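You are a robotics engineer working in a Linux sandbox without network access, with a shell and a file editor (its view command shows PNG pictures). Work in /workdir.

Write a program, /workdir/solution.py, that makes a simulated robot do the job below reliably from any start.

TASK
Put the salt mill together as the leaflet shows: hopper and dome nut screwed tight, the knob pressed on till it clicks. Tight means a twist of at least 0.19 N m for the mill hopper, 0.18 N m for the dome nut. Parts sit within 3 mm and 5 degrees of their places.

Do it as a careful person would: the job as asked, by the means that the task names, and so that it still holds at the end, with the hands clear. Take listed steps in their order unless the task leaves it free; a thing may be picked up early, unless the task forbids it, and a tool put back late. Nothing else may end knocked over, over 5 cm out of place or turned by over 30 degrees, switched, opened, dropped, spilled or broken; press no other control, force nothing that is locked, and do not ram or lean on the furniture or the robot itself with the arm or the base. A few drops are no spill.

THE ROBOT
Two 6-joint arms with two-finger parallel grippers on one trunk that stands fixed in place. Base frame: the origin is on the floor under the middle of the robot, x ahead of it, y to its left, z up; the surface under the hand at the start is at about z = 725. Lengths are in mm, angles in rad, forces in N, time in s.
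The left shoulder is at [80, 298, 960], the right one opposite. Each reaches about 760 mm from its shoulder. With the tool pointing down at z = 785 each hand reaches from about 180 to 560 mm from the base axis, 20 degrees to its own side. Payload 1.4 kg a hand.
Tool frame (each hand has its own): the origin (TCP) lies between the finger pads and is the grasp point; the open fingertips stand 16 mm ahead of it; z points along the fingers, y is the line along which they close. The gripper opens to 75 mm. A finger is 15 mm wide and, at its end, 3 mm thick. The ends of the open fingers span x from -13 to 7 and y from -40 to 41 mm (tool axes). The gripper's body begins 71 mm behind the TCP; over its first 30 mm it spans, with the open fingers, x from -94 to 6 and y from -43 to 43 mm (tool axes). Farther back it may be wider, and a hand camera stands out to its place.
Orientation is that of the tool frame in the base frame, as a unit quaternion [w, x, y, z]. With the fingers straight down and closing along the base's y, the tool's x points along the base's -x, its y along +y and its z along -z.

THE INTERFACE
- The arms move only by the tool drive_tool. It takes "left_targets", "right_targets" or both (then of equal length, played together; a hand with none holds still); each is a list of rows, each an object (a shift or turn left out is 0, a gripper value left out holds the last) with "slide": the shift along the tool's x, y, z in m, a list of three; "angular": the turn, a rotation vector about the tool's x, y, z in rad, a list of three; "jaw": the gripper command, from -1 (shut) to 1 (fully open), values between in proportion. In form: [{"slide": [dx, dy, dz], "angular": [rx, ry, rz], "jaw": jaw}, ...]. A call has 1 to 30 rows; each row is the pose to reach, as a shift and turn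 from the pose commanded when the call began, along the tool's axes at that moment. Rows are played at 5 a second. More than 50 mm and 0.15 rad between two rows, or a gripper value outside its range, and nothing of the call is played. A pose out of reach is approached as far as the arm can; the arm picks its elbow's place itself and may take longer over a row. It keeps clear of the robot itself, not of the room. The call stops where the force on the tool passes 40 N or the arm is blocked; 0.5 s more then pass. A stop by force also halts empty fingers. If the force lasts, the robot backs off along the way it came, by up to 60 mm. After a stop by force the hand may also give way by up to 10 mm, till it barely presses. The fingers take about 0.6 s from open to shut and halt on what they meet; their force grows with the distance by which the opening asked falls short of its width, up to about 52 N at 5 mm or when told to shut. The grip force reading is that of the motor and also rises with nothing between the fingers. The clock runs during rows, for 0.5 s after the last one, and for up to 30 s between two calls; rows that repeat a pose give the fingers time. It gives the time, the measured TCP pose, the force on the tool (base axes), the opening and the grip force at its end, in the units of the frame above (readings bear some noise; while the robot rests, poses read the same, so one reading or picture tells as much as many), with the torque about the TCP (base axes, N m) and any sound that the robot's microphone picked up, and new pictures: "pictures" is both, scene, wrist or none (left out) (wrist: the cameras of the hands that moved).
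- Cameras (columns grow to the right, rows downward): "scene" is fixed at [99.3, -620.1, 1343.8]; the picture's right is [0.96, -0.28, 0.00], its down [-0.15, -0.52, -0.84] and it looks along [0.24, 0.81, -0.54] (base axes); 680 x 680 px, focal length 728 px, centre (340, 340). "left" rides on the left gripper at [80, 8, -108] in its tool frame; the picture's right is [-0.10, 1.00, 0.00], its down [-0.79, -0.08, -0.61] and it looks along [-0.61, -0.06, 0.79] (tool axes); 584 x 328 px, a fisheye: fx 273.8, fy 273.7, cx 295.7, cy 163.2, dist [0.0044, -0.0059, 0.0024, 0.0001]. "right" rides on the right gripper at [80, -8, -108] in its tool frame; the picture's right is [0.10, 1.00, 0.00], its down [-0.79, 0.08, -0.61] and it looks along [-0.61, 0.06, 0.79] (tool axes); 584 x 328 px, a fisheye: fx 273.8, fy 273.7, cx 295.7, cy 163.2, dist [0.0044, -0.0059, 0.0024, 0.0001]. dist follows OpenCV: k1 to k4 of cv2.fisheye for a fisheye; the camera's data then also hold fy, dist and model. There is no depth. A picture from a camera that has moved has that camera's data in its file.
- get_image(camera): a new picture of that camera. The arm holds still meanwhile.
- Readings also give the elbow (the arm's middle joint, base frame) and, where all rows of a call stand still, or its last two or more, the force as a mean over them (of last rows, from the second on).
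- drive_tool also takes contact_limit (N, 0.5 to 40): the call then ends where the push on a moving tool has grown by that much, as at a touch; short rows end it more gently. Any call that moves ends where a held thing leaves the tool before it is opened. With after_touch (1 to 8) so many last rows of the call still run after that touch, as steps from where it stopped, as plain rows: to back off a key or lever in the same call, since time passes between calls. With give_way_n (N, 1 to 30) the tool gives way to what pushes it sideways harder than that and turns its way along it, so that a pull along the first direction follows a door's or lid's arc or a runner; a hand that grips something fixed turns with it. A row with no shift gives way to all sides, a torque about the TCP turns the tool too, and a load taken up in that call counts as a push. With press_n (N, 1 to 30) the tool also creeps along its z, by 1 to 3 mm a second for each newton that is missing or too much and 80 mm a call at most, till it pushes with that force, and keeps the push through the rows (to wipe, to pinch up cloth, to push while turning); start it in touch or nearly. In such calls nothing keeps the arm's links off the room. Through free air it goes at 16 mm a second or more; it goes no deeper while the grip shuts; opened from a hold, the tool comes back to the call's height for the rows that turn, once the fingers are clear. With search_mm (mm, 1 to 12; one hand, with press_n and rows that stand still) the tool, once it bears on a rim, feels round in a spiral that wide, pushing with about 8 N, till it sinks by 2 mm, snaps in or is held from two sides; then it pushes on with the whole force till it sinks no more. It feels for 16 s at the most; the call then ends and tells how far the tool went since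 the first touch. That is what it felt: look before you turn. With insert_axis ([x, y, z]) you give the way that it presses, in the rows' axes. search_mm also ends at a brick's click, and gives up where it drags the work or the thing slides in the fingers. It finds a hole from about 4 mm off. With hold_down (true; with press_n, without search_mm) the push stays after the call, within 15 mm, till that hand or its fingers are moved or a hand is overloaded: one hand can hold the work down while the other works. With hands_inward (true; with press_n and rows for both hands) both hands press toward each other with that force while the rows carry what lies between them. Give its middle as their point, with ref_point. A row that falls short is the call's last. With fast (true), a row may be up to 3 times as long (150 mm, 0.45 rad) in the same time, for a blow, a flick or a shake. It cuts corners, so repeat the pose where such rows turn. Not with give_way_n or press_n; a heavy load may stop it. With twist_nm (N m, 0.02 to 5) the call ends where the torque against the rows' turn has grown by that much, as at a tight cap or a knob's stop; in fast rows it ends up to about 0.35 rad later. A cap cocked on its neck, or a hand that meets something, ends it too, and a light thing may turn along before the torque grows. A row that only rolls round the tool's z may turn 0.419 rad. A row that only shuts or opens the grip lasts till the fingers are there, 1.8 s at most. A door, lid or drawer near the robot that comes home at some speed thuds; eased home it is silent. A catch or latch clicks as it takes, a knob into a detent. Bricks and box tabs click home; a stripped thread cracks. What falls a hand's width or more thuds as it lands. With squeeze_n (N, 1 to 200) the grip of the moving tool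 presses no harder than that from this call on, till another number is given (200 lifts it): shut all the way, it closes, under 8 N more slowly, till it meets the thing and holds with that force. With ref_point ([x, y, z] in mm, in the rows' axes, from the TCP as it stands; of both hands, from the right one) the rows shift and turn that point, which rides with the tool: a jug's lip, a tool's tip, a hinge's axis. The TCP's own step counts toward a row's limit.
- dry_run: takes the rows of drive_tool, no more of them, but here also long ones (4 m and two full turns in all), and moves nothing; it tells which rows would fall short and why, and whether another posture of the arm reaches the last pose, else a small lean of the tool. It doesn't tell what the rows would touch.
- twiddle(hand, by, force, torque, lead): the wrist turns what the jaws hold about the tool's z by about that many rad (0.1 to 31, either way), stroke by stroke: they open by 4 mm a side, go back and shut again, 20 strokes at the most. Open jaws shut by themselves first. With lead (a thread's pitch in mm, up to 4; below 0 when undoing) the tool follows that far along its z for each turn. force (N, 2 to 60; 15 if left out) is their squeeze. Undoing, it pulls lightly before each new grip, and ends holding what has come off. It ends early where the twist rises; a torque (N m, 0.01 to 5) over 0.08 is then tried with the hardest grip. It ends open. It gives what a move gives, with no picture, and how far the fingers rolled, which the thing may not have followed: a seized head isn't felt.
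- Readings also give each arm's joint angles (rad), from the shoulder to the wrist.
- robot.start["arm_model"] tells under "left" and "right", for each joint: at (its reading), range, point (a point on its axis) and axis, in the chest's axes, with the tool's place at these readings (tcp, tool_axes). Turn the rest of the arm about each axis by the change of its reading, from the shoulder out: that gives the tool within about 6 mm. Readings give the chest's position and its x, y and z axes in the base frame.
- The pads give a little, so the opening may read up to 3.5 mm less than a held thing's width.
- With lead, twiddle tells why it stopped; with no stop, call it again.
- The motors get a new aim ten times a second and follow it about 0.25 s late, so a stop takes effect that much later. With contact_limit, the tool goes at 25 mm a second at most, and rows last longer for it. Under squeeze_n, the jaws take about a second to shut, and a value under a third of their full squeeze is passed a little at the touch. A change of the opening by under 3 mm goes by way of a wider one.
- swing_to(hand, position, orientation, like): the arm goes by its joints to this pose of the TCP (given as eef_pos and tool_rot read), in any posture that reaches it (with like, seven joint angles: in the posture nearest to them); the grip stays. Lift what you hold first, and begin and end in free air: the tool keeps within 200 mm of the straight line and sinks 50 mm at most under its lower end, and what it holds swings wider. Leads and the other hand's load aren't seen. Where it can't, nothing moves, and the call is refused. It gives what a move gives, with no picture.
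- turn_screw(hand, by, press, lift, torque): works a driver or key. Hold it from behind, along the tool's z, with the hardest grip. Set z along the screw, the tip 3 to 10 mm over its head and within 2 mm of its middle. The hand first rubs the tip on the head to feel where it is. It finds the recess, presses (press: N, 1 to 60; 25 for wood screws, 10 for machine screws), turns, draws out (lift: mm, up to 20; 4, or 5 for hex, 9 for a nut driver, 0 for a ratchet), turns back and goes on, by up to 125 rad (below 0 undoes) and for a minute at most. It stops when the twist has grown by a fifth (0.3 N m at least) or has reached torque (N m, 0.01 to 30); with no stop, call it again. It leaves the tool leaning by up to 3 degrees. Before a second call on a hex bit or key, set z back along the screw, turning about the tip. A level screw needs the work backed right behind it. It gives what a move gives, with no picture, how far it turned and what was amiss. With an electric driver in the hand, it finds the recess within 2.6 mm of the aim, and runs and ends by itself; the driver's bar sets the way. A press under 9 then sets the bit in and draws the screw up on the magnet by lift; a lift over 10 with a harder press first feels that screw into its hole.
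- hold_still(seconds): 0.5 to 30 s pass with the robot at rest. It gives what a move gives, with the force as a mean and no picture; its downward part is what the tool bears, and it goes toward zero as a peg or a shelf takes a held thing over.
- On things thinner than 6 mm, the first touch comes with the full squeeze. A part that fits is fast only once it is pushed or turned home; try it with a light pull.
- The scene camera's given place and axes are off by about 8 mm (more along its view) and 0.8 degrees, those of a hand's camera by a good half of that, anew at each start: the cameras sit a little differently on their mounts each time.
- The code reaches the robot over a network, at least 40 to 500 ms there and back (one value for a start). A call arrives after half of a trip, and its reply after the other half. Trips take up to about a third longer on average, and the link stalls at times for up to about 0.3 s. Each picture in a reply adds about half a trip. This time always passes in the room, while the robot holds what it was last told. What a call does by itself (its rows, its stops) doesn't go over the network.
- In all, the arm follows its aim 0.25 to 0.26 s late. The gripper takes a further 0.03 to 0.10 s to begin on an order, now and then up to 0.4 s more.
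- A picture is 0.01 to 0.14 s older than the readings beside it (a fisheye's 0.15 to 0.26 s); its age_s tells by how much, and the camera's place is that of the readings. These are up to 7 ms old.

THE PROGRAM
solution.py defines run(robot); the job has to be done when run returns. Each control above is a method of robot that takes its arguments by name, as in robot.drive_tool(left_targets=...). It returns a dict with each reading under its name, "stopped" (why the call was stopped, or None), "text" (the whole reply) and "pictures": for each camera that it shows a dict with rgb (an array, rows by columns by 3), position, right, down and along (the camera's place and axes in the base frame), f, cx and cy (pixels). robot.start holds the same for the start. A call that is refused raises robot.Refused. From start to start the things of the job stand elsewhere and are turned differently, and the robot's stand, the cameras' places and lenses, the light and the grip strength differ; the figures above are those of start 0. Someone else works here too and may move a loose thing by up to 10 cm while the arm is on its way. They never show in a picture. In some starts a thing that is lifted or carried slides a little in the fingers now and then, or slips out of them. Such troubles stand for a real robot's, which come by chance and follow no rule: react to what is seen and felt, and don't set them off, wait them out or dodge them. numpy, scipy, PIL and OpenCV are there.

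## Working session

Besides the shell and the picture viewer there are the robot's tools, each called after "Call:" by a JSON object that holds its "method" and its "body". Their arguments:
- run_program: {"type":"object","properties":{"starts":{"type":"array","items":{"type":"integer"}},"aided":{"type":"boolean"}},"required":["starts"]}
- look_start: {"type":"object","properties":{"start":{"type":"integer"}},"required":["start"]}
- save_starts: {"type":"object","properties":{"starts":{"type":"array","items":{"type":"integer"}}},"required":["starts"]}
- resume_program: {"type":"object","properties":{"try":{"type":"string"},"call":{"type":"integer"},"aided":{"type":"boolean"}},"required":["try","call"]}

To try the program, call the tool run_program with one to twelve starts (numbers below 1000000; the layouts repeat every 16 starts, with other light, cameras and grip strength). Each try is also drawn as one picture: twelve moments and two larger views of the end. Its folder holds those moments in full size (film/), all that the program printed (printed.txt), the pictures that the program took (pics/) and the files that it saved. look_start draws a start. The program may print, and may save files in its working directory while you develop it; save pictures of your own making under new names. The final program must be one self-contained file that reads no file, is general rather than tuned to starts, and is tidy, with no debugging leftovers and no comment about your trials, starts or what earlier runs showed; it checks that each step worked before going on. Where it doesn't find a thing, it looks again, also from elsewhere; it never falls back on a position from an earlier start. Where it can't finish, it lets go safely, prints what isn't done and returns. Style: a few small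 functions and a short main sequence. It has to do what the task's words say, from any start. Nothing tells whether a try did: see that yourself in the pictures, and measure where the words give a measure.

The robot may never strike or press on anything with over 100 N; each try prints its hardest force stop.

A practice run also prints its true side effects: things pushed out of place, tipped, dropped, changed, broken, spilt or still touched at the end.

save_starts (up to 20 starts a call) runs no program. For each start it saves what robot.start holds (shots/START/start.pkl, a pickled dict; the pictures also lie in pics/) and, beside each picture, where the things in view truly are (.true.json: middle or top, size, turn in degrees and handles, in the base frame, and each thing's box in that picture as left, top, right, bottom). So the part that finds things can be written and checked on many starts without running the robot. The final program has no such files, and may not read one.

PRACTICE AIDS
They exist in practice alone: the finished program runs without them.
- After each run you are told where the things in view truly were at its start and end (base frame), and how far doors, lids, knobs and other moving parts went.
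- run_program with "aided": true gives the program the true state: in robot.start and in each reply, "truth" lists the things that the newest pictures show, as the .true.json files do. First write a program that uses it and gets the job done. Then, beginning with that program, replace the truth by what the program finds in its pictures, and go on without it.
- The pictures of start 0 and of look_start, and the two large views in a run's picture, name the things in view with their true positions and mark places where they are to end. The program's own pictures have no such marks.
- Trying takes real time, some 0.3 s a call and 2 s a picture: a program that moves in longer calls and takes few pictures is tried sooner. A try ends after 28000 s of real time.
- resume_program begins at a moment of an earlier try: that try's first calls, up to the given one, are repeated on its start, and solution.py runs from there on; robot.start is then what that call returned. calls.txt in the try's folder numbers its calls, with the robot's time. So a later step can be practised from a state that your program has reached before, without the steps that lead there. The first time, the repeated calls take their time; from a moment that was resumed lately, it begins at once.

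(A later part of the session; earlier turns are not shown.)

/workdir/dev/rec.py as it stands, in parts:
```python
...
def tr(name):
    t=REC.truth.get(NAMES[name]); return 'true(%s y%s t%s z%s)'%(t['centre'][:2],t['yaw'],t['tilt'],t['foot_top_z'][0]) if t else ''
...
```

Call:
{"method": "run_program", "body": {"starts": [16,17,18,19,20,21,22,23,24,25,26,27], "aided": true}}

```text
start 16: the program ran to its end; ended at 1747 s after 975 calls; force stops 0; side effects: none; picture: runs/021_start16/film.png
truly, at the start (base frame, mm): mill drawer middle [287.0, 266.0, 746.0], turned -164.0 degrees; burr ring middle [379.0, 165.0, 735.0], turned -90.0 degrees; mill spindle middle [386.0, 281.0, 791.0], turned -80.0 degrees; hopper lid middle [465.0, -87.0, 737.0], turned -145.0 degrees; thrust collar middle [266.0, -101.0, 729.0], turned 71.0 degrees; mill crank middle [382.0, -79.0, 735.0], turned -107.0 degrees; mill hopper middle [303.0, 149.0, 752.0], turned 112.0 degrees; dome nut middle [294.0, 32.0, 735.0], turned -20.0 degrees; crank knob middle [506.0, -179.0, 742.0], turned -73.0 degrees; ale bottle middle [365.0, 390.0, 828.0], turned -104.0 degrees; spindle rest middle [386.0, 281.0, 733.0], turned -80.0 degrees; ale bottle middle [470.0, 390.0, 828.0], turned -95.0 degrees; salt mill base middle [450.0, 55.0, 766.0], turned -90.0 degrees; ale bottle middle [365.0, 490.0, 828.0], turned -82.0 degrees; handle end cap middle [280.0, 445.0, 734.0], turned -90.0 degrees; ale bottle middle [470.0, 490.0, 828.0], turned -70.0 degrees
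truly, at the end (base frame, mm): mill drawer middle [341.0, 26.0, 758.0], turned -92.0 degrees; hopper lid middle [404.0, 25.0, 858.0], turned -130.0 degrees; thrust collar middle [404.0, 26.0, 879.0], turned -45.0 degrees; mill crank middle [401.0, -9.0, 894.0], turned -94.0 degrees; mill hopper middle [404.0, 25.0, 825.0], turned 97.0 degrees; dome nut middle [404.0, 25.0, 906.0], turned 95.0 degrees; crank knob middle [398.0, -45.0, 907.0], turned -56.0 degrees; ale bottle middle [365.0, 390.0, 828.0], turned -104.0 degrees; ale bottle middle [365.0, 490.0, 828.0], turned -82.0 degrees; ale bottle middle [470.0, 390.0, 828.0], turned -95.0 degrees; ale bottle middle [470.0, 490.0, 828.0], turned -70.0 degrees; handle end cap middle [280.0, 445.0, 734.0], turned -90.0 degrees; spindle rest middle [384.0, 282.0, 733.0], turned -80.0 degrees; linen tray middle [548.0, -437.0, 762.0], turned -90.0 degrees; steel mixing bowl middle [700.0, 480.0, 1112.0], turned 90.0 degrees; salt mill base middle [404.0, 25.0, 766.0], turned -91.0 degrees
Trying to draw the base within reach: the fingers missed the crank
Trying to draw the base within reach: the fingers missed the base
Trying to put the crank on: the crank is not where it was seen
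Trying to screw the dome nut tight: the dome nut does not get tight
ALL DONE
[975 1747s] END real 3613 cpu 227

start 17: the program ran to its end; ended at 571 s after 289 calls; force stops 0; side effects: none; picture: runs/021_start17/film.png
truly, at the start (base frame, mm): mill drawer middle [468.0, 89.0, 746.0], turned 14.0 degrees; burr ring middle [552.0, 52.0, 735.0], turned -93.0 degrees; mill spindle middle [568.0, 190.0, 791.0], turned -101.0 degrees; hopper lid middle [365.0, 41.0, 737.0], turned 8.0 degrees; thrust collar middle [461.0, -283.0, 729.0], turned 138.0 degrees; mill crank middle [453.0, -217.0, 735.0], turned -172.0 degrees; mill hopper middle [373.0, 249.0, 752.0], turned -93.0 degrees; dome nut middle [354.0, -151.0, 735.0], turned 80.0 degrees; crank knob middle [424.0, -43.0, 742.0], turned 160.0 degrees; ale bottle middle [465.0, 290.0, 828.0], turned -104.0 degrees; handle end cap middle [380.0, 345.0, 734.0], turned -90.0 degrees; ale bottle middle [465.0, 390.0, 828.0], turned -82.0 degrees; ale bottle middle [570.0, 290.0, 828.0], turned -95.0 degrees; spindle rest middle [568.0, 190.0, 733.0], turned -101.0 degrees; salt mill base middle [550.0, -45.0, 766.0], turned -90.0 degrees; ale bottle middle [570.0, 390.0, 828.0], turned -70.0 degrees
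truly, at the end (base frame, mm): mill drawer middle [440.0, 116.0, 746.0], turned 61.0 degrees; burr ring middle [552.0, 52.0, 735.0], turned -93.0 degrees; mill spindle middle [568.0, 190.0, 791.0], turned -101.0 degrees; hopper lid middle [365.0, 41.0, 737.0], turned 8.0 degrees; thrust collar middle [461.0, -283.0, 729.0], turned 138.0 degrees; mill crank middle [453.0, -217.0, 735.0], turned -172.0 degrees; mill hopper middle [373.0, 249.0, 752.0], turned -93.0 degrees; dome nut middle [354.0, -151.0, 735.0], turned 80.0 degrees; crank knob middle [352.0, 137.0, 742.0], turned 145.0 degrees; ale bottle middle [465.0, 390.0, 828.0], turned -82.0 degrees; ale bottle middle [465.0, 290.0, 828.0], turned -104.0 degrees; handle end cap middle [380.0, 345.0, 734.0], turned -90.0 degrees; ale bottle middle [570.0, 390.0, 828.0], turned -70.0 degrees; ale bottle middle [570.0, 290.0, 828.0], turned -95.0 degrees; caddy base middle [515.0, 565.0, 736.0], turned -90.0 degrees; spindle rest middle [568.0, 190.0, 733.0], turned -101.0 degrees
Trying to put the drawer in: the knob is not where it was seen
Trying to put the drawer in: the drawer is out of reach
Trying to put the drawer in: the drawer is out of reach
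Trying to put the drawer in: the drawer is out of reach
Not done: put the drawer in
[289 571s] END real 1007 cpu 119

start 18: the program ran to its end; ended at 556 s after 216 calls; force stops 0; side effects: none; picture: runs/021_start18/film.png
truly, at the start (base frame, mm): mill drawer middle [452.0, 102.0, 746.0], turned -83.0 degrees; burr ring middle [579.0, 133.0, 735.0], turned -91.0 degrees; mill spindle middle [609.0, 238.0, 791.0], turned -102.0 degrees; hopper lid middle [620.0, -117.0, 737.0], turned -18.0 degrees; thrust collar middle [441.0, -67.0, 729.0], turned 90.0 degrees; mill crank middle [522.0, -156.0, 735.0], turned 13.0 degrees; mill hopper middle [399.0, 5.0, 752.0], turned 120.0 degrees; dome nut middle [508.0, 209.0, 735.0], turned 42.0 degrees; crank knob middle [417.0, -143.0, 742.0], turned -131.0 degrees; ale bottle middle [515.0, 340.0, 828.0], turned -104.0 degrees; handle end cap middle [430.0, 395.0, 734.0], turned -90.0 degrees; ale bottle middle [515.0, 440.0, 828.0], turned -82.0 degrees; ale bottle middle [620.0, 340.0, 828.0], turned -95.0 degrees; spindle rest middle [609.0, 238.0, 733.0], turned -102.0 degrees; salt mill base middle [600.0, 5.0, 766.0], turned -90.0 degrees
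truly, at the end (base frame, mm): mill drawer middle [433.0, 140.0, 746.0], turned -124.0 degrees; burr ring middle [579.0, 133.0, 735.0], turned -91.0 degrees; mill spindle middle [609.0, 238.0, 791.0], turned -102.0 degrees; hopper lid middle [620.0, -117.0, 737.0], turned -18.0 degrees; thrust collar middle [441.0, -67.0, 729.0], turned 90.0 degrees; mill crank middle [522.0, -156.0, 735.0], turned 13.0 degrees; mill hopper middle [424.0, 234.0, 752.0], turned 152.0 degrees; dome nut middle [508.0, 209.0, 735.0], turned 42.0 degrees; crank knob middle [417.0, -143.0, 742.0], turned -131.0 degrees; ale bottle middle [515.0, 340.0, 828.0], turned -104.0 degrees; ale bottle middle [515.0, 440.0, 828.0], turned -82.0 degrees; handle end cap middle [430.0, 395.0, 734.0], turned -90.0 degrees; ale bottle middle [620.0, 340.0, 828.0], turned -95.0 degrees; ale bottle middle [620.0, 440.0, 828.0], turned -70.0 degrees; spindle rest middle [609.0, 238.0, 733.0], turned -102.0 degrees
Trying to put the drawer in: the hopper is not where it was seen
Trying to put the drawer in: the drawer does not enter its bay
Trying to put the drawer in: the fingers missed the drawer
Trying to put the drawer in: the fingers missed the drawer
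Not done: put the drawer in
[216 556s] END real 975 cpu 112

start 19: the program ran to its end; ended at 2000 s after 1296 calls; force stops 0; side effects: mill crank is still touched; mill nut is still touched; picture: runs/021_start19/film.png
truly, at the start (base frame, mm): mill drawer middle [377.0, 130.0, 746.0], turned -90.0 degrees; burr ring middle [521.0, 164.0, 735.0], turned -93.0 degrees; mill spindle middle [442.0, 223.0, 791.0], turned -79.0 degrees; hopper lid middle [363.0, -94.0, 737.0], turned -114.0 degrees; thrust collar middle [537.0, -201.0, 729.0], turned -24.0 degrees; mill crank middle [426.0, -209.0, 735.0], turned 19.0 degrees; mill hopper middle [354.0, 215.0, 752.0], turned 5.0 degrees; dome nut middle [304.0, 60.0, 735.0], turned -65.0 degrees; crank knob middle [326.0, -189.0, 742.0], turned -23.0 degrees; ale bottle middle [415.0, 340.0, 828.0], turned -104.0 degrees; spindle rest middle [442.0, 223.0, 733.0], turned -79.0 degrees; ale bottle middle [520.0, 340.0, 828.0], turned -95.0 degrees; ale bottle middle [415.0, 440.0, 828.0], turned -82.0 degrees; handle end cap middle [330.0, 395.0, 734.0], turned -90.0 degrees; salt mill base middle [500.0, 5.0, 766.0], turned -90.0 degrees; ale bottle middle [520.0, 440.0, 828.0], turned -70.0 degrees
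truly, at the end (base frame, mm): mill drawer middle [443.0, 28.0, 758.0], turned -86.0 degrees; mill spindle middle [462.0, 30.0, 848.0], turned 97.0 degrees; hopper lid middle [462.0, 30.0, 858.0], turned -92.0 degrees; thrust collar middle [462.0, 30.0, 879.0], turned -164.0 degrees; mill crank middle [474.0, -2.0, 894.0], turned -69.0 degrees; mill hopper middle [461.0, 30.0, 825.0], turned -3.0 degrees; dome nut middle [462.0, 30.0, 906.0], turned 135.0 degrees; crank knob middle [326.0, -189.0, 742.0], turned -23.0 degrees; salt mill base middle [461.0, 30.0, 766.0], turned -86.0 degrees; leaflet middle [676.0, -2.0, 830.0], turned -92.0 degrees; spindle rest middle [441.0, 223.0, 733.0], turned -79.0 degrees; ale bottle middle [415.0, 340.0, 828.0], turned -104.0 degrees; ale bottle middle [520.0, 340.0, 828.0], turned -95.0 degrees; serving bowl middle [735.0, -165.0, 1105.0], turned 90.0 degrees; potato middle [849.0, 44.0, 1072.0], turned 113.0 degrees; ale bottle middle [415.0, 440.0, 828.0], turned -82.0 degrees
Trying to push the drawer home: the drawer does not go home
Trying to put the spindle in: the spindle catches on its way down
Trying to screw the dome nut tight: the dome nut does not get tight
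 in drive
    reply = self.robot.drive_tool(**{f"{self.side}_targets": rows}, **options)
  File "solution.py", line 1740, in call
    if time.time()>UNTIL: raise SystemError('out of practice time')
                          ^^^^^^^^^^^^^^^^^^^^^^^^^^^^^^^^^^^^^^^^^
SystemError: out of practice time

[1296 2000s] END real 4322 cpu 203

start 20: the program ran to its end; ended at 1386 s after 937 calls; force stops 0; side effects: mill collar on the floor; mill spindle is still touched; picture: runs/021_start20/film.png
truly, at the start (base frame, mm): mill drawer middle [366.0, 278.0, 746.0], turned -38.0 degrees; burr ring middle [540.0, 279.0, 735.0], turned -92.0 degrees; mill spindle middle [523.0, 370.0, 791.0], turned -101.0 degrees; hopper lid middle [366.0, 82.0, 737.0], turned -85.0 degrees; thrust collar middle [366.0, 157.0, 729.0], turned -31.0 degrees; mill crank middle [444.0, -3.0, 735.0], turned -110.0 degrees; mill hopper middle [412.0, 396.0, 752.0], turned -6.0 degrees; dome nut middle [319.0, -75.0, 735.0], turned -70.0 degrees; crank knob middle [383.0, -38.0, 742.0], turned 114.0 degrees; ale bottle middle [415.0, 490.0, 828.0], turned -104.0 degrees; handle end cap middle [330.0, 545.0, 734.0], turned -90.0 degrees; ale bottle middle [415.0, 590.0, 828.0], turned -82.0 degrees; salt mill base middle [500.0, 155.0, 766.0], turned -90.0 degrees; ale bottle middle [520.0, 490.0, 828.0], turned -95.0 degrees; spindle rest middle [523.0, 370.0, 733.0], turned -101.0 degrees; ale bottle middle [520.0, 590.0, 828.0], turned -70.0 degrees
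truly, at the end (base frame, mm): mill drawer middle [438.0, 13.0, 758.0], turned -92.0 degrees; burr ring middle [457.0, 13.0, 807.0], turned -136.0 degrees; mill spindle middle [312.0, 357.0, 1016.0], turned -96.0 degrees; hopper lid middle [320.0, 33.0, 737.0], turned -85.0 degrees; thrust collar middle [242.0, 326.0, 4.0], turned -8.0 degrees; mill crank middle [325.0, 299.0, 735.0], turned -36.0 degrees; mill hopper middle [412.0, 396.0, 752.0], turned -6.0 degrees; dome nut middle [319.0, -75.0, 735.0], turned -70.0 degrees; crank knob middle [413.0, -102.0, 742.0], turned 114.0 degrees; ale bottle middle [415.0, 490.0, 828.0], turned -104.0 degrees; ale bottle middle [520.0, 490.0, 828.0], turned -95.0 degrees; ale bottle middle [415.0, 590.0, 828.0], turned -82.0 degrees; handle end cap middle [330.0, 545.0, 734.0], turned -90.0 degrees; spindle rest middle [519.0, 370.0, 733.0], turned -101.0 degrees; ale bottle middle [520.0, 590.0, 828.0], turned -70.0 degrees; linen tray middle [598.0, -337.0, 762.0], turned -90.0 degrees
Trying to put the drawer in: the fingers missed the drawer
Trying to push the drawer home: the drawer does not go home
Trying to draw the base within reach: the knob is not where it was seen
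Trying to put the spindle in: the spindle catches on its way down
Trying to put the spindle in: no free way
Trying to put the spindle in: no free way
Trying to put the spindle in: no free way
Not done: put the spindle in
[937 1386s] END real 2505 cpu 185

start 21: the program ran to its end; ended at 348 s after 136 calls; force stops 0; side effects: none; picture: runs/021_start21/film.png
truly, at the start (base frame, mm): mill drawer middle [346.0, 32.0, 746.0], turned 83.0 degrees; burr ring middle [527.0, 161.0, 735.0], turned -86.0 degrees; mill spindle middle [406.0, 151.0, 791.0], turned -91.0 degrees; hopper lid middle [492.0, -139.0, 737.0], turned -62.0 degrees; thrust collar middle [374.0, -248.0, 729.0], turned -37.0 degrees; mill crank middle [423.0, -163.0, 735.0], turned 90.0 degrees; mill hopper middle [317.0, 297.0, 752.0], turned 6.0 degrees; dome nut middle [335.0, -171.0, 735.0], turned 54.0 degrees; crank knob middle [385.0, -69.0, 742.0], turned -133.0 degrees; ale bottle middle [415.0, 340.0, 828.0], turned -104.0 degrees; spindle rest middle [406.0, 151.0, 733.0], turned -91.0 degrees; ale bottle middle [520.0, 340.0, 828.0], turned -95.0 degrees; ale bottle middle [415.0, 440.0, 828.0], turned -82.0 degrees; handle end cap middle [330.0, 395.0, 734.0], turned -90.0 degrees; salt mill base middle [500.0, 5.0, 766.0], turned -90.0 degrees; ale bottle middle [520.0, 440.0, 828.0], turned -70.0 degrees
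truly, at the end (base frame, mm): mill drawer middle [346.0, 32.0, 746.0], turned 83.0 degrees; burr ring middle [527.0, 161.0, 735.0], turned -86.0 degrees; mill spindle middle [406.0, 151.0, 791.0], turned -91.0 degrees; hopper lid middle [492.0, -139.0, 737.0], turned -62.0 degrees; thrust collar middle [374.0, -248.0, 729.0], turned -37.0 degrees; mill crank middle [423.0, -163.0, 735.0], turned 90.0 degrees; mill hopper middle [317.0, 297.0, 752.0], turned 6.0 degrees; dome nut middle [335.0, -171.0, 735.0], turned 54.0 degrees; crank knob middle [385.0, -69.0, 742.0], turned -133.0 degrees; ale bottle middle [415.0, 340.0, 828.0], turned -104.0 degrees; ale bottle middle [415.0, 440.0, 828.0], turned -82.0 degrees; handle end cap middle [330.0, 395.0, 734.0], turned -90.0 degrees; ale bottle middle [520.0, 340.0, 828.0], turned -95.0 degrees; ale bottle middle [520.0, 440.0, 828.0], turned -70.0 degrees; spindle rest middle [406.0, 151.0, 733.0], turned -91.0 degrees; linen tray middle [598.0, -487.0, 762.0], turned -90.0 degrees
Trying to put the drawer in: the drawer is out of reach
Trying to put the drawer in: the drawer is out of reach
Trying to put the drawer in: the drawer is out of reach
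Trying to put the drawer in: the drawer is out of reach
Not done: put the drawer in
[136 348s] END real 689 cpu 99

start 22: the program ran to its end; ended at 2301 s after 1208 calls; force stops 1, the hardest at 40 N; side effects: mill crank is still touched; mill nut is still touched; picture: runs/021_start22/film.png
truly, at the start (base frame, mm): mill drawer middle [474.0, 154.0, 746.0], turned 38.0 degrees; burr ring middle [656.0, 101.0, 735.0], turned -76.0 degrees; mill spindle middle [618.0, 200.0, 791.0], turned -117.0 degrees; hopper lid middle [571.0, -121.0, 737.0], turned 149.0 degrees; thrust collar middle [422.0, -191.0, 729.0], turned -13.0 degrees; mill crank middle [467.0, 45.0, 735.0], turned -23.0 degrees; mill hopper middle [471.0, -74.0, 752.0], turned -52.0 degrees; dome nut middle [517.0, -204.0, 735.0], turned 142.0 degrees; crank knob middle [461.0, -248.0, 742.0], turned 12.0 degrees; handle end cap middle [430.0, 395.0, 734.0], turned -90.0 degrees; ale bottle middle [515.0, 440.0, 828.0], turned -82.0 degrees; ale bottle middle [515.0, 340.0, 828.0], turned -104.0 degrees; ale bottle middle [620.0, 440.0, 828.0], turned -70.0 degrees; ale bottle middle [620.0, 340.0, 828.0], turned -95.0 degrees; salt mill base middle [600.0, 5.0, 766.0], turned -90.0 degrees; caddy base middle [565.0, 615.0, 736.0], turned -90.0 degrees
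truly, at the end (base frame, mm): mill drawer middle [451.0, 22.0, 758.0], turned -93.0 degrees; mill spindle middle [472.0, 21.0, 848.0], turned 76.0 degrees; hopper lid middle [471.0, 21.0, 859.0], turned 173.0 degrees; thrust collar middle [472.0, 21.0, 880.0], turned -138.0 degrees; mill crank middle [472.0, -13.0, 894.0], turned -91.0 degrees; mill hopper middle [470.0, 21.0, 825.0], turned -33.0 degrees; dome nut middle [472.0, 21.0, 906.0], turned -34.0 degrees; crank knob middle [461.0, -248.0, 742.0], turned 12.0 degrees; salt mill base middle [470.0, 21.0, 766.0], turned -93.0 degrees; spindle rest middle [613.0, 201.0, 733.0], turned -117.0 degrees; leaflet middle [776.0, 5.0, 830.0], turned -90.0 degrees; ale bottle middle [515.0, 340.0, 828.0], turned -104.0 degrees; ale bottle middle [620.0, 340.0, 828.0], turned -95.0 degrees; handle end cap middle [430.0, 395.0, 734.0], turned -90.0 degrees; ale bottle middle [515.0, 440.0, 828.0], turned -82.0 degrees; serving bowl middle [835.0, -165.0, 1105.0], turned 90.0 degrees
Trying to push the drawer home: the drawer does not go home
Trying to push the drawer home: the drawer does not go home
Trying to put the dome nut on: the dome nut is not where it was seen
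Trying to screw the dome nut tight: the dome nut does not get tight
 in drive
    reply = self.robot.drive_tool(**{f"{self.side}_targets": rows}, **options)
  File "solution.py", line 1740, in call
    if time.time()>UNTIL: raise SystemError('out of practice time')
                          ^^^^^^^^^^^^^^^^^^^^^^^^^^^^^^^^^^^^^^^^^
SystemError: out of practice time

[1208 2301s] END real 4398 cpu 219

start 23: the program ran to its end; ended at 1285 s after 779 calls; force stops 0; side effects: none; picture: runs/021_start23/film.png
truly, at the start (base frame, mm): mill drawer middle [353.0, 148.0, 746.0], turned -104.0 degrees; burr ring middle [480.0, 157.0, 735.0], turned -116.0 degrees; mill spindle middle [471.0, 279.0, 791.0], turned -66.0 degrees; hopper lid middle [437.0, -97.0, 737.0], turned -34.0 degrees; thrust collar middle [308.0, -45.0, 729.0], turned -139.0 degrees; mill crank middle [371.0, 50.0, 735.0], turned 25.0 degrees; mill hopper middle [386.0, 291.0, 752.0], turned -179.0 degrees; dome nut middle [296.0, 231.0, 735.0], turned -178.0 degrees; crank knob middle [314.0, -159.0, 742.0], turned -62.0 degrees; ale bottle middle [415.0, 390.0, 828.0], turned -104.0 degrees; spindle rest middle [471.0, 279.0, 733.0], turned -66.0 degrees; ale bottle middle [520.0, 390.0, 828.0], turned -95.0 degrees; salt mill base middle [500.0, 55.0, 766.0], turned -90.0 degrees; ale bottle middle [415.0, 490.0, 828.0], turned -82.0 degrees; handle end cap middle [330.0, 445.0, 734.0], turned -90.0 degrees; ale bottle middle [520.0, 490.0, 828.0], turned -70.0 degrees
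truly, at the end (base frame, mm): mill drawer middle [433.0, 21.0, 758.0], turned -87.0 degrees; mill spindle middle [451.0, 21.0, 847.0], turned -115.0 degrees; hopper lid middle [452.0, 22.0, 858.0], turned -30.0 degrees; thrust collar middle [451.0, 21.0, 880.0], turned -132.0 degrees; mill crank middle [485.0, 21.0, 893.0], turned -1.0 degrees; mill hopper middle [452.0, 21.0, 825.0], turned -155.0 degrees; dome nut middle [296.0, 231.0, 735.0], turned -178.0 degrees; crank knob middle [314.0, -159.0, 742.0], turned -62.0 degrees; ale bottle middle [415.0, 390.0, 828.0], turned -104.0 degrees; ale bottle middle [415.0, 490.0, 828.0], turned -82.0 degrees; handle end cap middle [330.0, 445.0, 734.0], turned -90.0 degrees; ale bottle middle [520.0, 390.0, 828.0], turned -95.0 degrees; ale bottle middle [520.0, 490.0, 828.0], turned -70.0 degrees; spindle rest middle [468.0, 280.0, 733.0], turned -66.0 degrees; linen tray middle [598.0, -437.0, 762.0], turned -90.0 degrees
Trying to put the dome nut on: the fingers missed the dome nut
Trying to put the dome nut on: the fingers missed the dome nut
Trying to put the dome nut on: the fingers missed the dome nut
Trying to put the dome nut on: the fingers missed the dome nut
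Not done: put the dome nut on
[779 1285s] END real 2195 cpu 162

start 24: the program ran to its end; ended at 1924 s after 1211 calls; force stops 0; side effects: none; picture: runs/021_start24/film.png
truly, at the start (base frame, mm): mill drawer middle [341.0, 108.0, 746.0], turned -87.0 degrees; mill spindle middle [473.0, 211.0, 791.0], turned -92.0 degrees; hopper lid middle [294.0, -6.0, 737.0], turned -170.0 degrees; thrust collar middle [412.0, -202.0, 729.0], turned -2.0 degrees; mill crank middle [366.0, -131.0, 735.0], turned 26.0 degrees; mill hopper middle [333.0, 275.0, 752.0], turned -178.0 degrees; dome nut middle [541.0, -111.0, 735.0], turned 78.0 degrees; crank knob middle [362.0, 30.0, 742.0], turned 111.0 degrees; ale bottle middle [415.0, 340.0, 828.0], turned -104.0 degrees; ale bottle middle [415.0, 440.0, 828.0], turned -82.0 degrees; handle end cap middle [330.0, 395.0, 734.0], turned -90.0 degrees; ale bottle middle [520.0, 340.0, 828.0], turned -95.0 degrees; spindle rest middle [473.0, 211.0, 733.0], turned -92.0 degrees; salt mill base middle [500.0, 5.0, 766.0], turned -90.0 degrees; ale bottle middle [520.0, 440.0, 828.0], turned -70.0 degrees; leaflet middle [667.0, -21.0, 830.0], turned -86.0 degrees
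truly, at the end (base frame, mm): mill drawer middle [436.0, 17.0, 758.0], turned -86.0 degrees; hopper lid middle [454.0, 18.0, 858.0], turned 165.0 degrees; thrust collar middle [454.0, 18.0, 880.0], turned -156.0 degrees; mill crank middle [454.0, -16.0, 894.0], turned -89.0 degrees; mill hopper middle [454.0, 19.0, 825.0], turned 99.0 degrees; dome nut middle [454.0, 18.0, 906.0], turned -170.0 degrees; crank knob middle [455.0, -52.0, 907.0], turned 102.0 degrees; ale bottle middle [415.0, 340.0, 828.0], turned -104.0 degrees; ale bottle middle [415.0, 440.0, 828.0], turned -82.0 degrees; handle end cap middle [330.0, 395.0, 734.0], turned -90.0 degrees; ale bottle middle [520.0, 340.0, 828.0], turned -95.0 degrees; ale bottle middle [520.0, 440.0, 828.0], turned -70.0 degrees; spindle rest middle [465.0, 213.0, 733.0], turned -91.0 degrees; linen tray middle [598.0, -487.0, 762.0], turned -90.0 degrees; caddy base middle [465.0, 615.0, 736.0], turned -90.0 degrees; salt mill base middle [454.0, 19.0, 766.0], turned -86.0 degrees
Trying to put the spindle in: the spindle does not go down
Trying to screw the dome nut tight: the dome nut does not get tight
Trying to see that the drawer has stayed home: the drawer does not go home
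ALL DONE
[1211 1924s] END real 4054 cpu 226

start 25: the program ran to its end; ended at 2118 s after 1082 calls; force stops 0; side effects: mill knob is still touched; picture: runs/021_start25/film.png
truly, at the start (base frame, mm): mill drawer middle [369.0, 106.0, 746.0], turned 82.0 degrees; burr ring middle [537.0, 215.0, 735.0], turned -85.0 degrees; mill spindle middle [515.0, 310.0, 791.0], turned -68.0 degrees; hopper lid middle [435.0, -4.0, 737.0], turned -106.0 degrees; thrust collar middle [539.0, -78.0, 729.0], turned 77.0 degrees; mill crank middle [441.0, -94.0, 735.0], turned 150.0 degrees; mill hopper middle [423.0, 242.0, 752.0], turned 90.0 degrees; dome nut middle [368.0, 25.0, 735.0], turned -76.0 degrees; crank knob middle [317.0, 15.0, 742.0], turned -73.0 degrees; ale bottle middle [415.0, 440.0, 828.0], turned -104.0 degrees; spindle rest middle [515.0, 310.0, 733.0], turned -68.0 degrees; handle end cap middle [330.0, 495.0, 734.0], turned -90.0 degrees; ale bottle middle [520.0, 440.0, 828.0], turned -95.0 degrees; salt mill base middle [500.0, 105.0, 766.0], turned -90.0 degrees; ale bottle middle [415.0, 540.0, 828.0], turned -82.0 degrees; linen tray middle [598.0, -387.0, 762.0], turned -90.0 degrees
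truly, at the end (base frame, mm): mill drawer middle [435.0, 22.0, 758.0], turned -86.0 degrees; mill spindle middle [453.0, 22.0, 848.0], turned 25.0 degrees; hopper lid middle [453.0, 21.0, 858.0], turned -66.0 degrees; thrust collar middle [453.0, 21.0, 880.0], turned -146.0 degrees; mill crank middle [458.0, -13.0, 894.0], turned -81.0 degrees; mill hopper middle [453.0, 22.0, 825.0], turned 69.0 degrees; dome nut middle [453.0, 21.0, 906.0], turned 24.0 degrees; crank knob middle [458.0, -48.0, 921.0], turned -87.0 degrees; salt mill base middle [453.0, 22.0, 766.0], turned -86.0 degrees; serving bowl middle [735.0, -65.0, 1105.0], turned 90.0 degrees; leaflet middle [695.0, 144.0, 829.0], turned -95.0 degrees; linen tray middle [598.0, -387.0, 762.0], turned -90.0 degrees; spindle rest middle [511.0, 309.0, 733.0], turned -68.0 degrees
Trying to put the drawer in: the fingers missed the drawer
Trying to screw the dome nut tight: the dome nut does not get tight
 in drive
    reply = self.robot.drive_tool(**{f"{self.side}_targets": rows}, **options)
  File "solution.py", line 1740, in call
    if time.time()>UNTIL: raise SystemError('out of practice time')
                          ^^^^^^^^^^^^^^^^^^^^^^^^^^^^^^^^^^^^^^^^^
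SystemError: out of practice time

[1082 2118s] END real 4327 cpu 212

start 26: the program ran to its end; ended at 592 s after 266 calls; force stops 0; side effects: none; picture: runs/021_start26/film.png
truly, at the start (base frame, mm): mill drawer middle [351.0, 113.0, 746.0], turned 73.0 degrees; burr ring middle [480.0, 230.0, 735.0], turned -69.0 degrees; mill spindle middle [525.0, 314.0, 791.0], turned -82.0 degrees; hopper lid middle [403.0, -1.0, 737.0], turned -88.0 degrees; thrust collar middle [508.0, -21.0, 729.0], turned -21.0 degrees; mill crank middle [427.0, -74.0, 735.0], turned 2.0 degrees; mill hopper middle [372.0, 343.0, 752.0], turned 115.0 degrees; dome nut middle [340.0, 16.0, 735.0], turned 13.0 degrees; crank knob middle [311.0, -113.0, 742.0], turned 147.0 degrees; ale bottle middle [415.0, 440.0, 828.0], turned -104.0 degrees; ale bottle middle [520.0, 440.0, 828.0], turned -95.0 degrees; linen tray middle [598.0, -387.0, 762.0], turned -90.0 degrees; handle end cap middle [330.0, 495.0, 734.0], turned -90.0 degrees; ale bottle middle [415.0, 540.0, 828.0], turned -82.0 degrees; spindle rest middle [525.0, 314.0, 733.0], turned -82.0 degrees; salt mill base middle [500.0, 105.0, 766.0], turned -90.0 degrees
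truly, at the end (base frame, mm): mill drawer middle [482.0, 103.0, 758.0], turned -90.0 degrees; burr ring middle [480.0, 230.0, 735.0], turned -69.0 degrees; mill spindle middle [525.0, 314.0, 791.0], turned -82.0 degrees; hopper lid middle [403.0, -1.0, 737.0], turned -88.0 degrees; thrust collar middle [508.0, -21.0, 729.0], turned -21.0 degrees; mill crank middle [427.0, -74.0, 735.0], turned 2.0 degrees; mill hopper middle [372.0, 343.0, 752.0], turned 115.0 degrees; dome nut middle [340.0, 16.0, 735.0], turned 13.0 degrees; crank knob middle [311.0, -113.0, 742.0], turned 147.0 degrees; ale bottle middle [415.0, 440.0, 828.0], turned -104.0 degrees; ale bottle middle [415.0, 540.0, 828.0], turned -82.0 degrees; handle end cap middle [330.0, 495.0, 734.0], turned -90.0 degrees; ale bottle middle [520.0, 440.0, 828.0], turned -95.0 degrees; ale bottle middle [520.0, 540.0, 828.0], turned -70.0 degrees; spindle rest middle [525.0, 314.0, 733.0], turned -82.0 degrees; linen tray middle [598.0, -387.0, 762.0], turned -90.0 degrees
Trying to push the drawer home: the drawer does not go home
Trying to push the drawer home: the drawer does not go home
Trying to push the drawer home: the drawer does not go home
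Trying to push the drawer home: the drawer does not go home
Not done: push the drawer home
[266 592s] END real 1002 cpu 113

start 27: the program ran to its end; ended at 442 s after 189 calls; force stops 0; side effects: none; picture: runs/021_start27/film.png
truly, at the start (base frame, mm): mill drawer middle [352.0, 90.0, 746.0], turned -93.0 degrees; burr ring middle [482.0, 71.0, 735.0], turned -81.0 degrees; mill spindle middle [463.0, 146.0, 791.0], turned -75.0 degrees; hopper lid middle [445.0, -221.0, 737.0], turned 61.0 degrees; thrust collar middle [454.0, -302.0, 729.0], turned -123.0 degrees; mill crank middle [336.0, -195.0, 735.0], turned 86.0 degrees; mill hopper middle [247.0, -127.0, 752.0], turned 99.0 degrees; dome nut middle [280.0, -244.0, 735.0], turned -101.0 degrees; crank knob middle [310.0, -33.0, 742.0], turned 45.0 degrees; ale bottle middle [365.0, 390.0, 828.0], turned -82.0 degrees; ale bottle middle [365.0, 290.0, 828.0], turned -104.0 degrees; handle end cap middle [280.0, 345.0, 734.0], turned -90.0 degrees; ale bottle middle [470.0, 390.0, 828.0], turned -70.0 degrees; ale bottle middle [470.0, 290.0, 828.0], turned -95.0 degrees; caddy base middle [415.0, 565.0, 736.0], turned -90.0 degrees; salt mill base middle [450.0, -45.0, 766.0], turned -90.0 degrees
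truly, at the end (base frame, mm): mill drawer middle [314.0, 9.0, 746.0], turned -86.0 degrees; burr ring middle [482.0, 71.0, 735.0], turned -81.0 degrees; mill spindle middle [463.0, 146.0, 791.0], turned -75.0 degrees; hopper lid middle [445.0, -221.0, 737.0], turned 61.0 degrees; thrust collar middle [454.0, -302.0, 729.0], turned -123.0 degrees; mill crank middle [336.0, -195.0, 735.0], turned 86.0 degrees; mill hopper middle [247.0, -127.0, 752.0], turned 99.0 degrees; dome nut middle [280.0, -244.0, 735.0], turned -101.0 degrees; crank knob middle [310.0, -33.0, 742.0], turned 45.0 degrees; ale bottle middle [365.0, 390.0, 828.0], turned -82.0 degrees; ale bottle middle [365.0, 290.0, 828.0], turned -104.0 degrees; ale bottle middle [470.0, 390.0, 828.0], turned -70.0 degrees; handle end cap middle [280.0, 345.0, 734.0], turned -90.0 degrees; ale bottle middle [470.0, 290.0, 828.0], turned -95.0 degrees; serving bowl middle [685.0, -215.0, 1105.0], turned 90.0 degrees; caddy base middle [415.0, 565.0, 736.0], turned -90.0 degrees
Trying to put the drawer in: stopped in row 9 (right hand): the held thing left the tool; the commanded pose is now the measured one
Trying to put the drawer in: the fingers missed the drawer
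Trying to put the drawer in: the fingers missed the drawer
Trying to put the drawer in: the fingers missed the drawer
Not done: put the drawer in
[189 442s] END real 799 cpu 104
```

```bash
cd /workdir && cat > tr.sh <<'E'
#!/bin/bash
# tr.sh run [from call] [to call]
awk -v a=${2:-0} -v b=${3:-99999} '{n=substr($1,2)+0} /^\[/ {ok=(n>=a&&n<=b)} ok' /workdir/runs/$1/trace.txt | tr -s ' ' | sed "s/true//g; s/\.0\b//g; s/'//g; s/, /,/g; s/ [0-9]*s\]/]/"
E
chmod +x tr.sh; for s in 16 17 18 19 20 21 22 23 24 25 26 27; do echo "== $s: $(grep 'CHECKPOINT' runs/021_start$s/trace.txt | sed 's/\[\([0-9]*\) \([0-9]*\)s\] CHECKPOINT \(.*\) call.*/\1(\2)/' | tr '\n' ' ')"; done; du -sh runs; df -h . | tail -1
```

```text
== 16: 51(136) 94(213) 105(243) 241(486) 270(533) 314(598) 343(651) 383(769) 445(848) 488(910) 577(1081) 611(1130) 932(1668) 968(1728) 970(1731) 974(1742) 
== 17: 51(140) 
== 18: 51(152) 
== 19: 51(139) 77(192) 138(328) 159(357) 191(407) 715(1000) 756(1064) 789(1173) 892(1294) 936(1363) 972(1421) 1004(1472) 
== 20: 51(143) 153(331) 214(470) 280(605) 312(654) 
== 21: 51(137) 
== 22: 51(151) 116(280) 217(527) 254(606) 299(684) 341(757) 374(818) 410(935) 612(1206) 697(1332) 897(1625) 981(1789) 
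== 23: 51(139) 109(243) 120(269) 142(305) 173(352) 391(598) 438(673) 473(783) 525(852) 568(916) 629(1001) 
== 24: 51(136) 97(212) 115(251) 151(309) 193(368) 518(741) 556(802) 591(912) 667(1004) 727(1082) 779(1153) 810(1201) 1115(1729) 1148(1787) 1150(1789) 1210(1919) 
== 25: 51(155) 144(368) 161(402) 214(514) 247(575) 314(686) 372(786) 405(905) 457(988) 510(1078) 560(1167) 596(1232) 880(1833) 
== 26: 51(138) 95(225) 
== 27: 51(141) 
2.3G	runs
/dev/vda        252G  4.2G   77G   6% /
```

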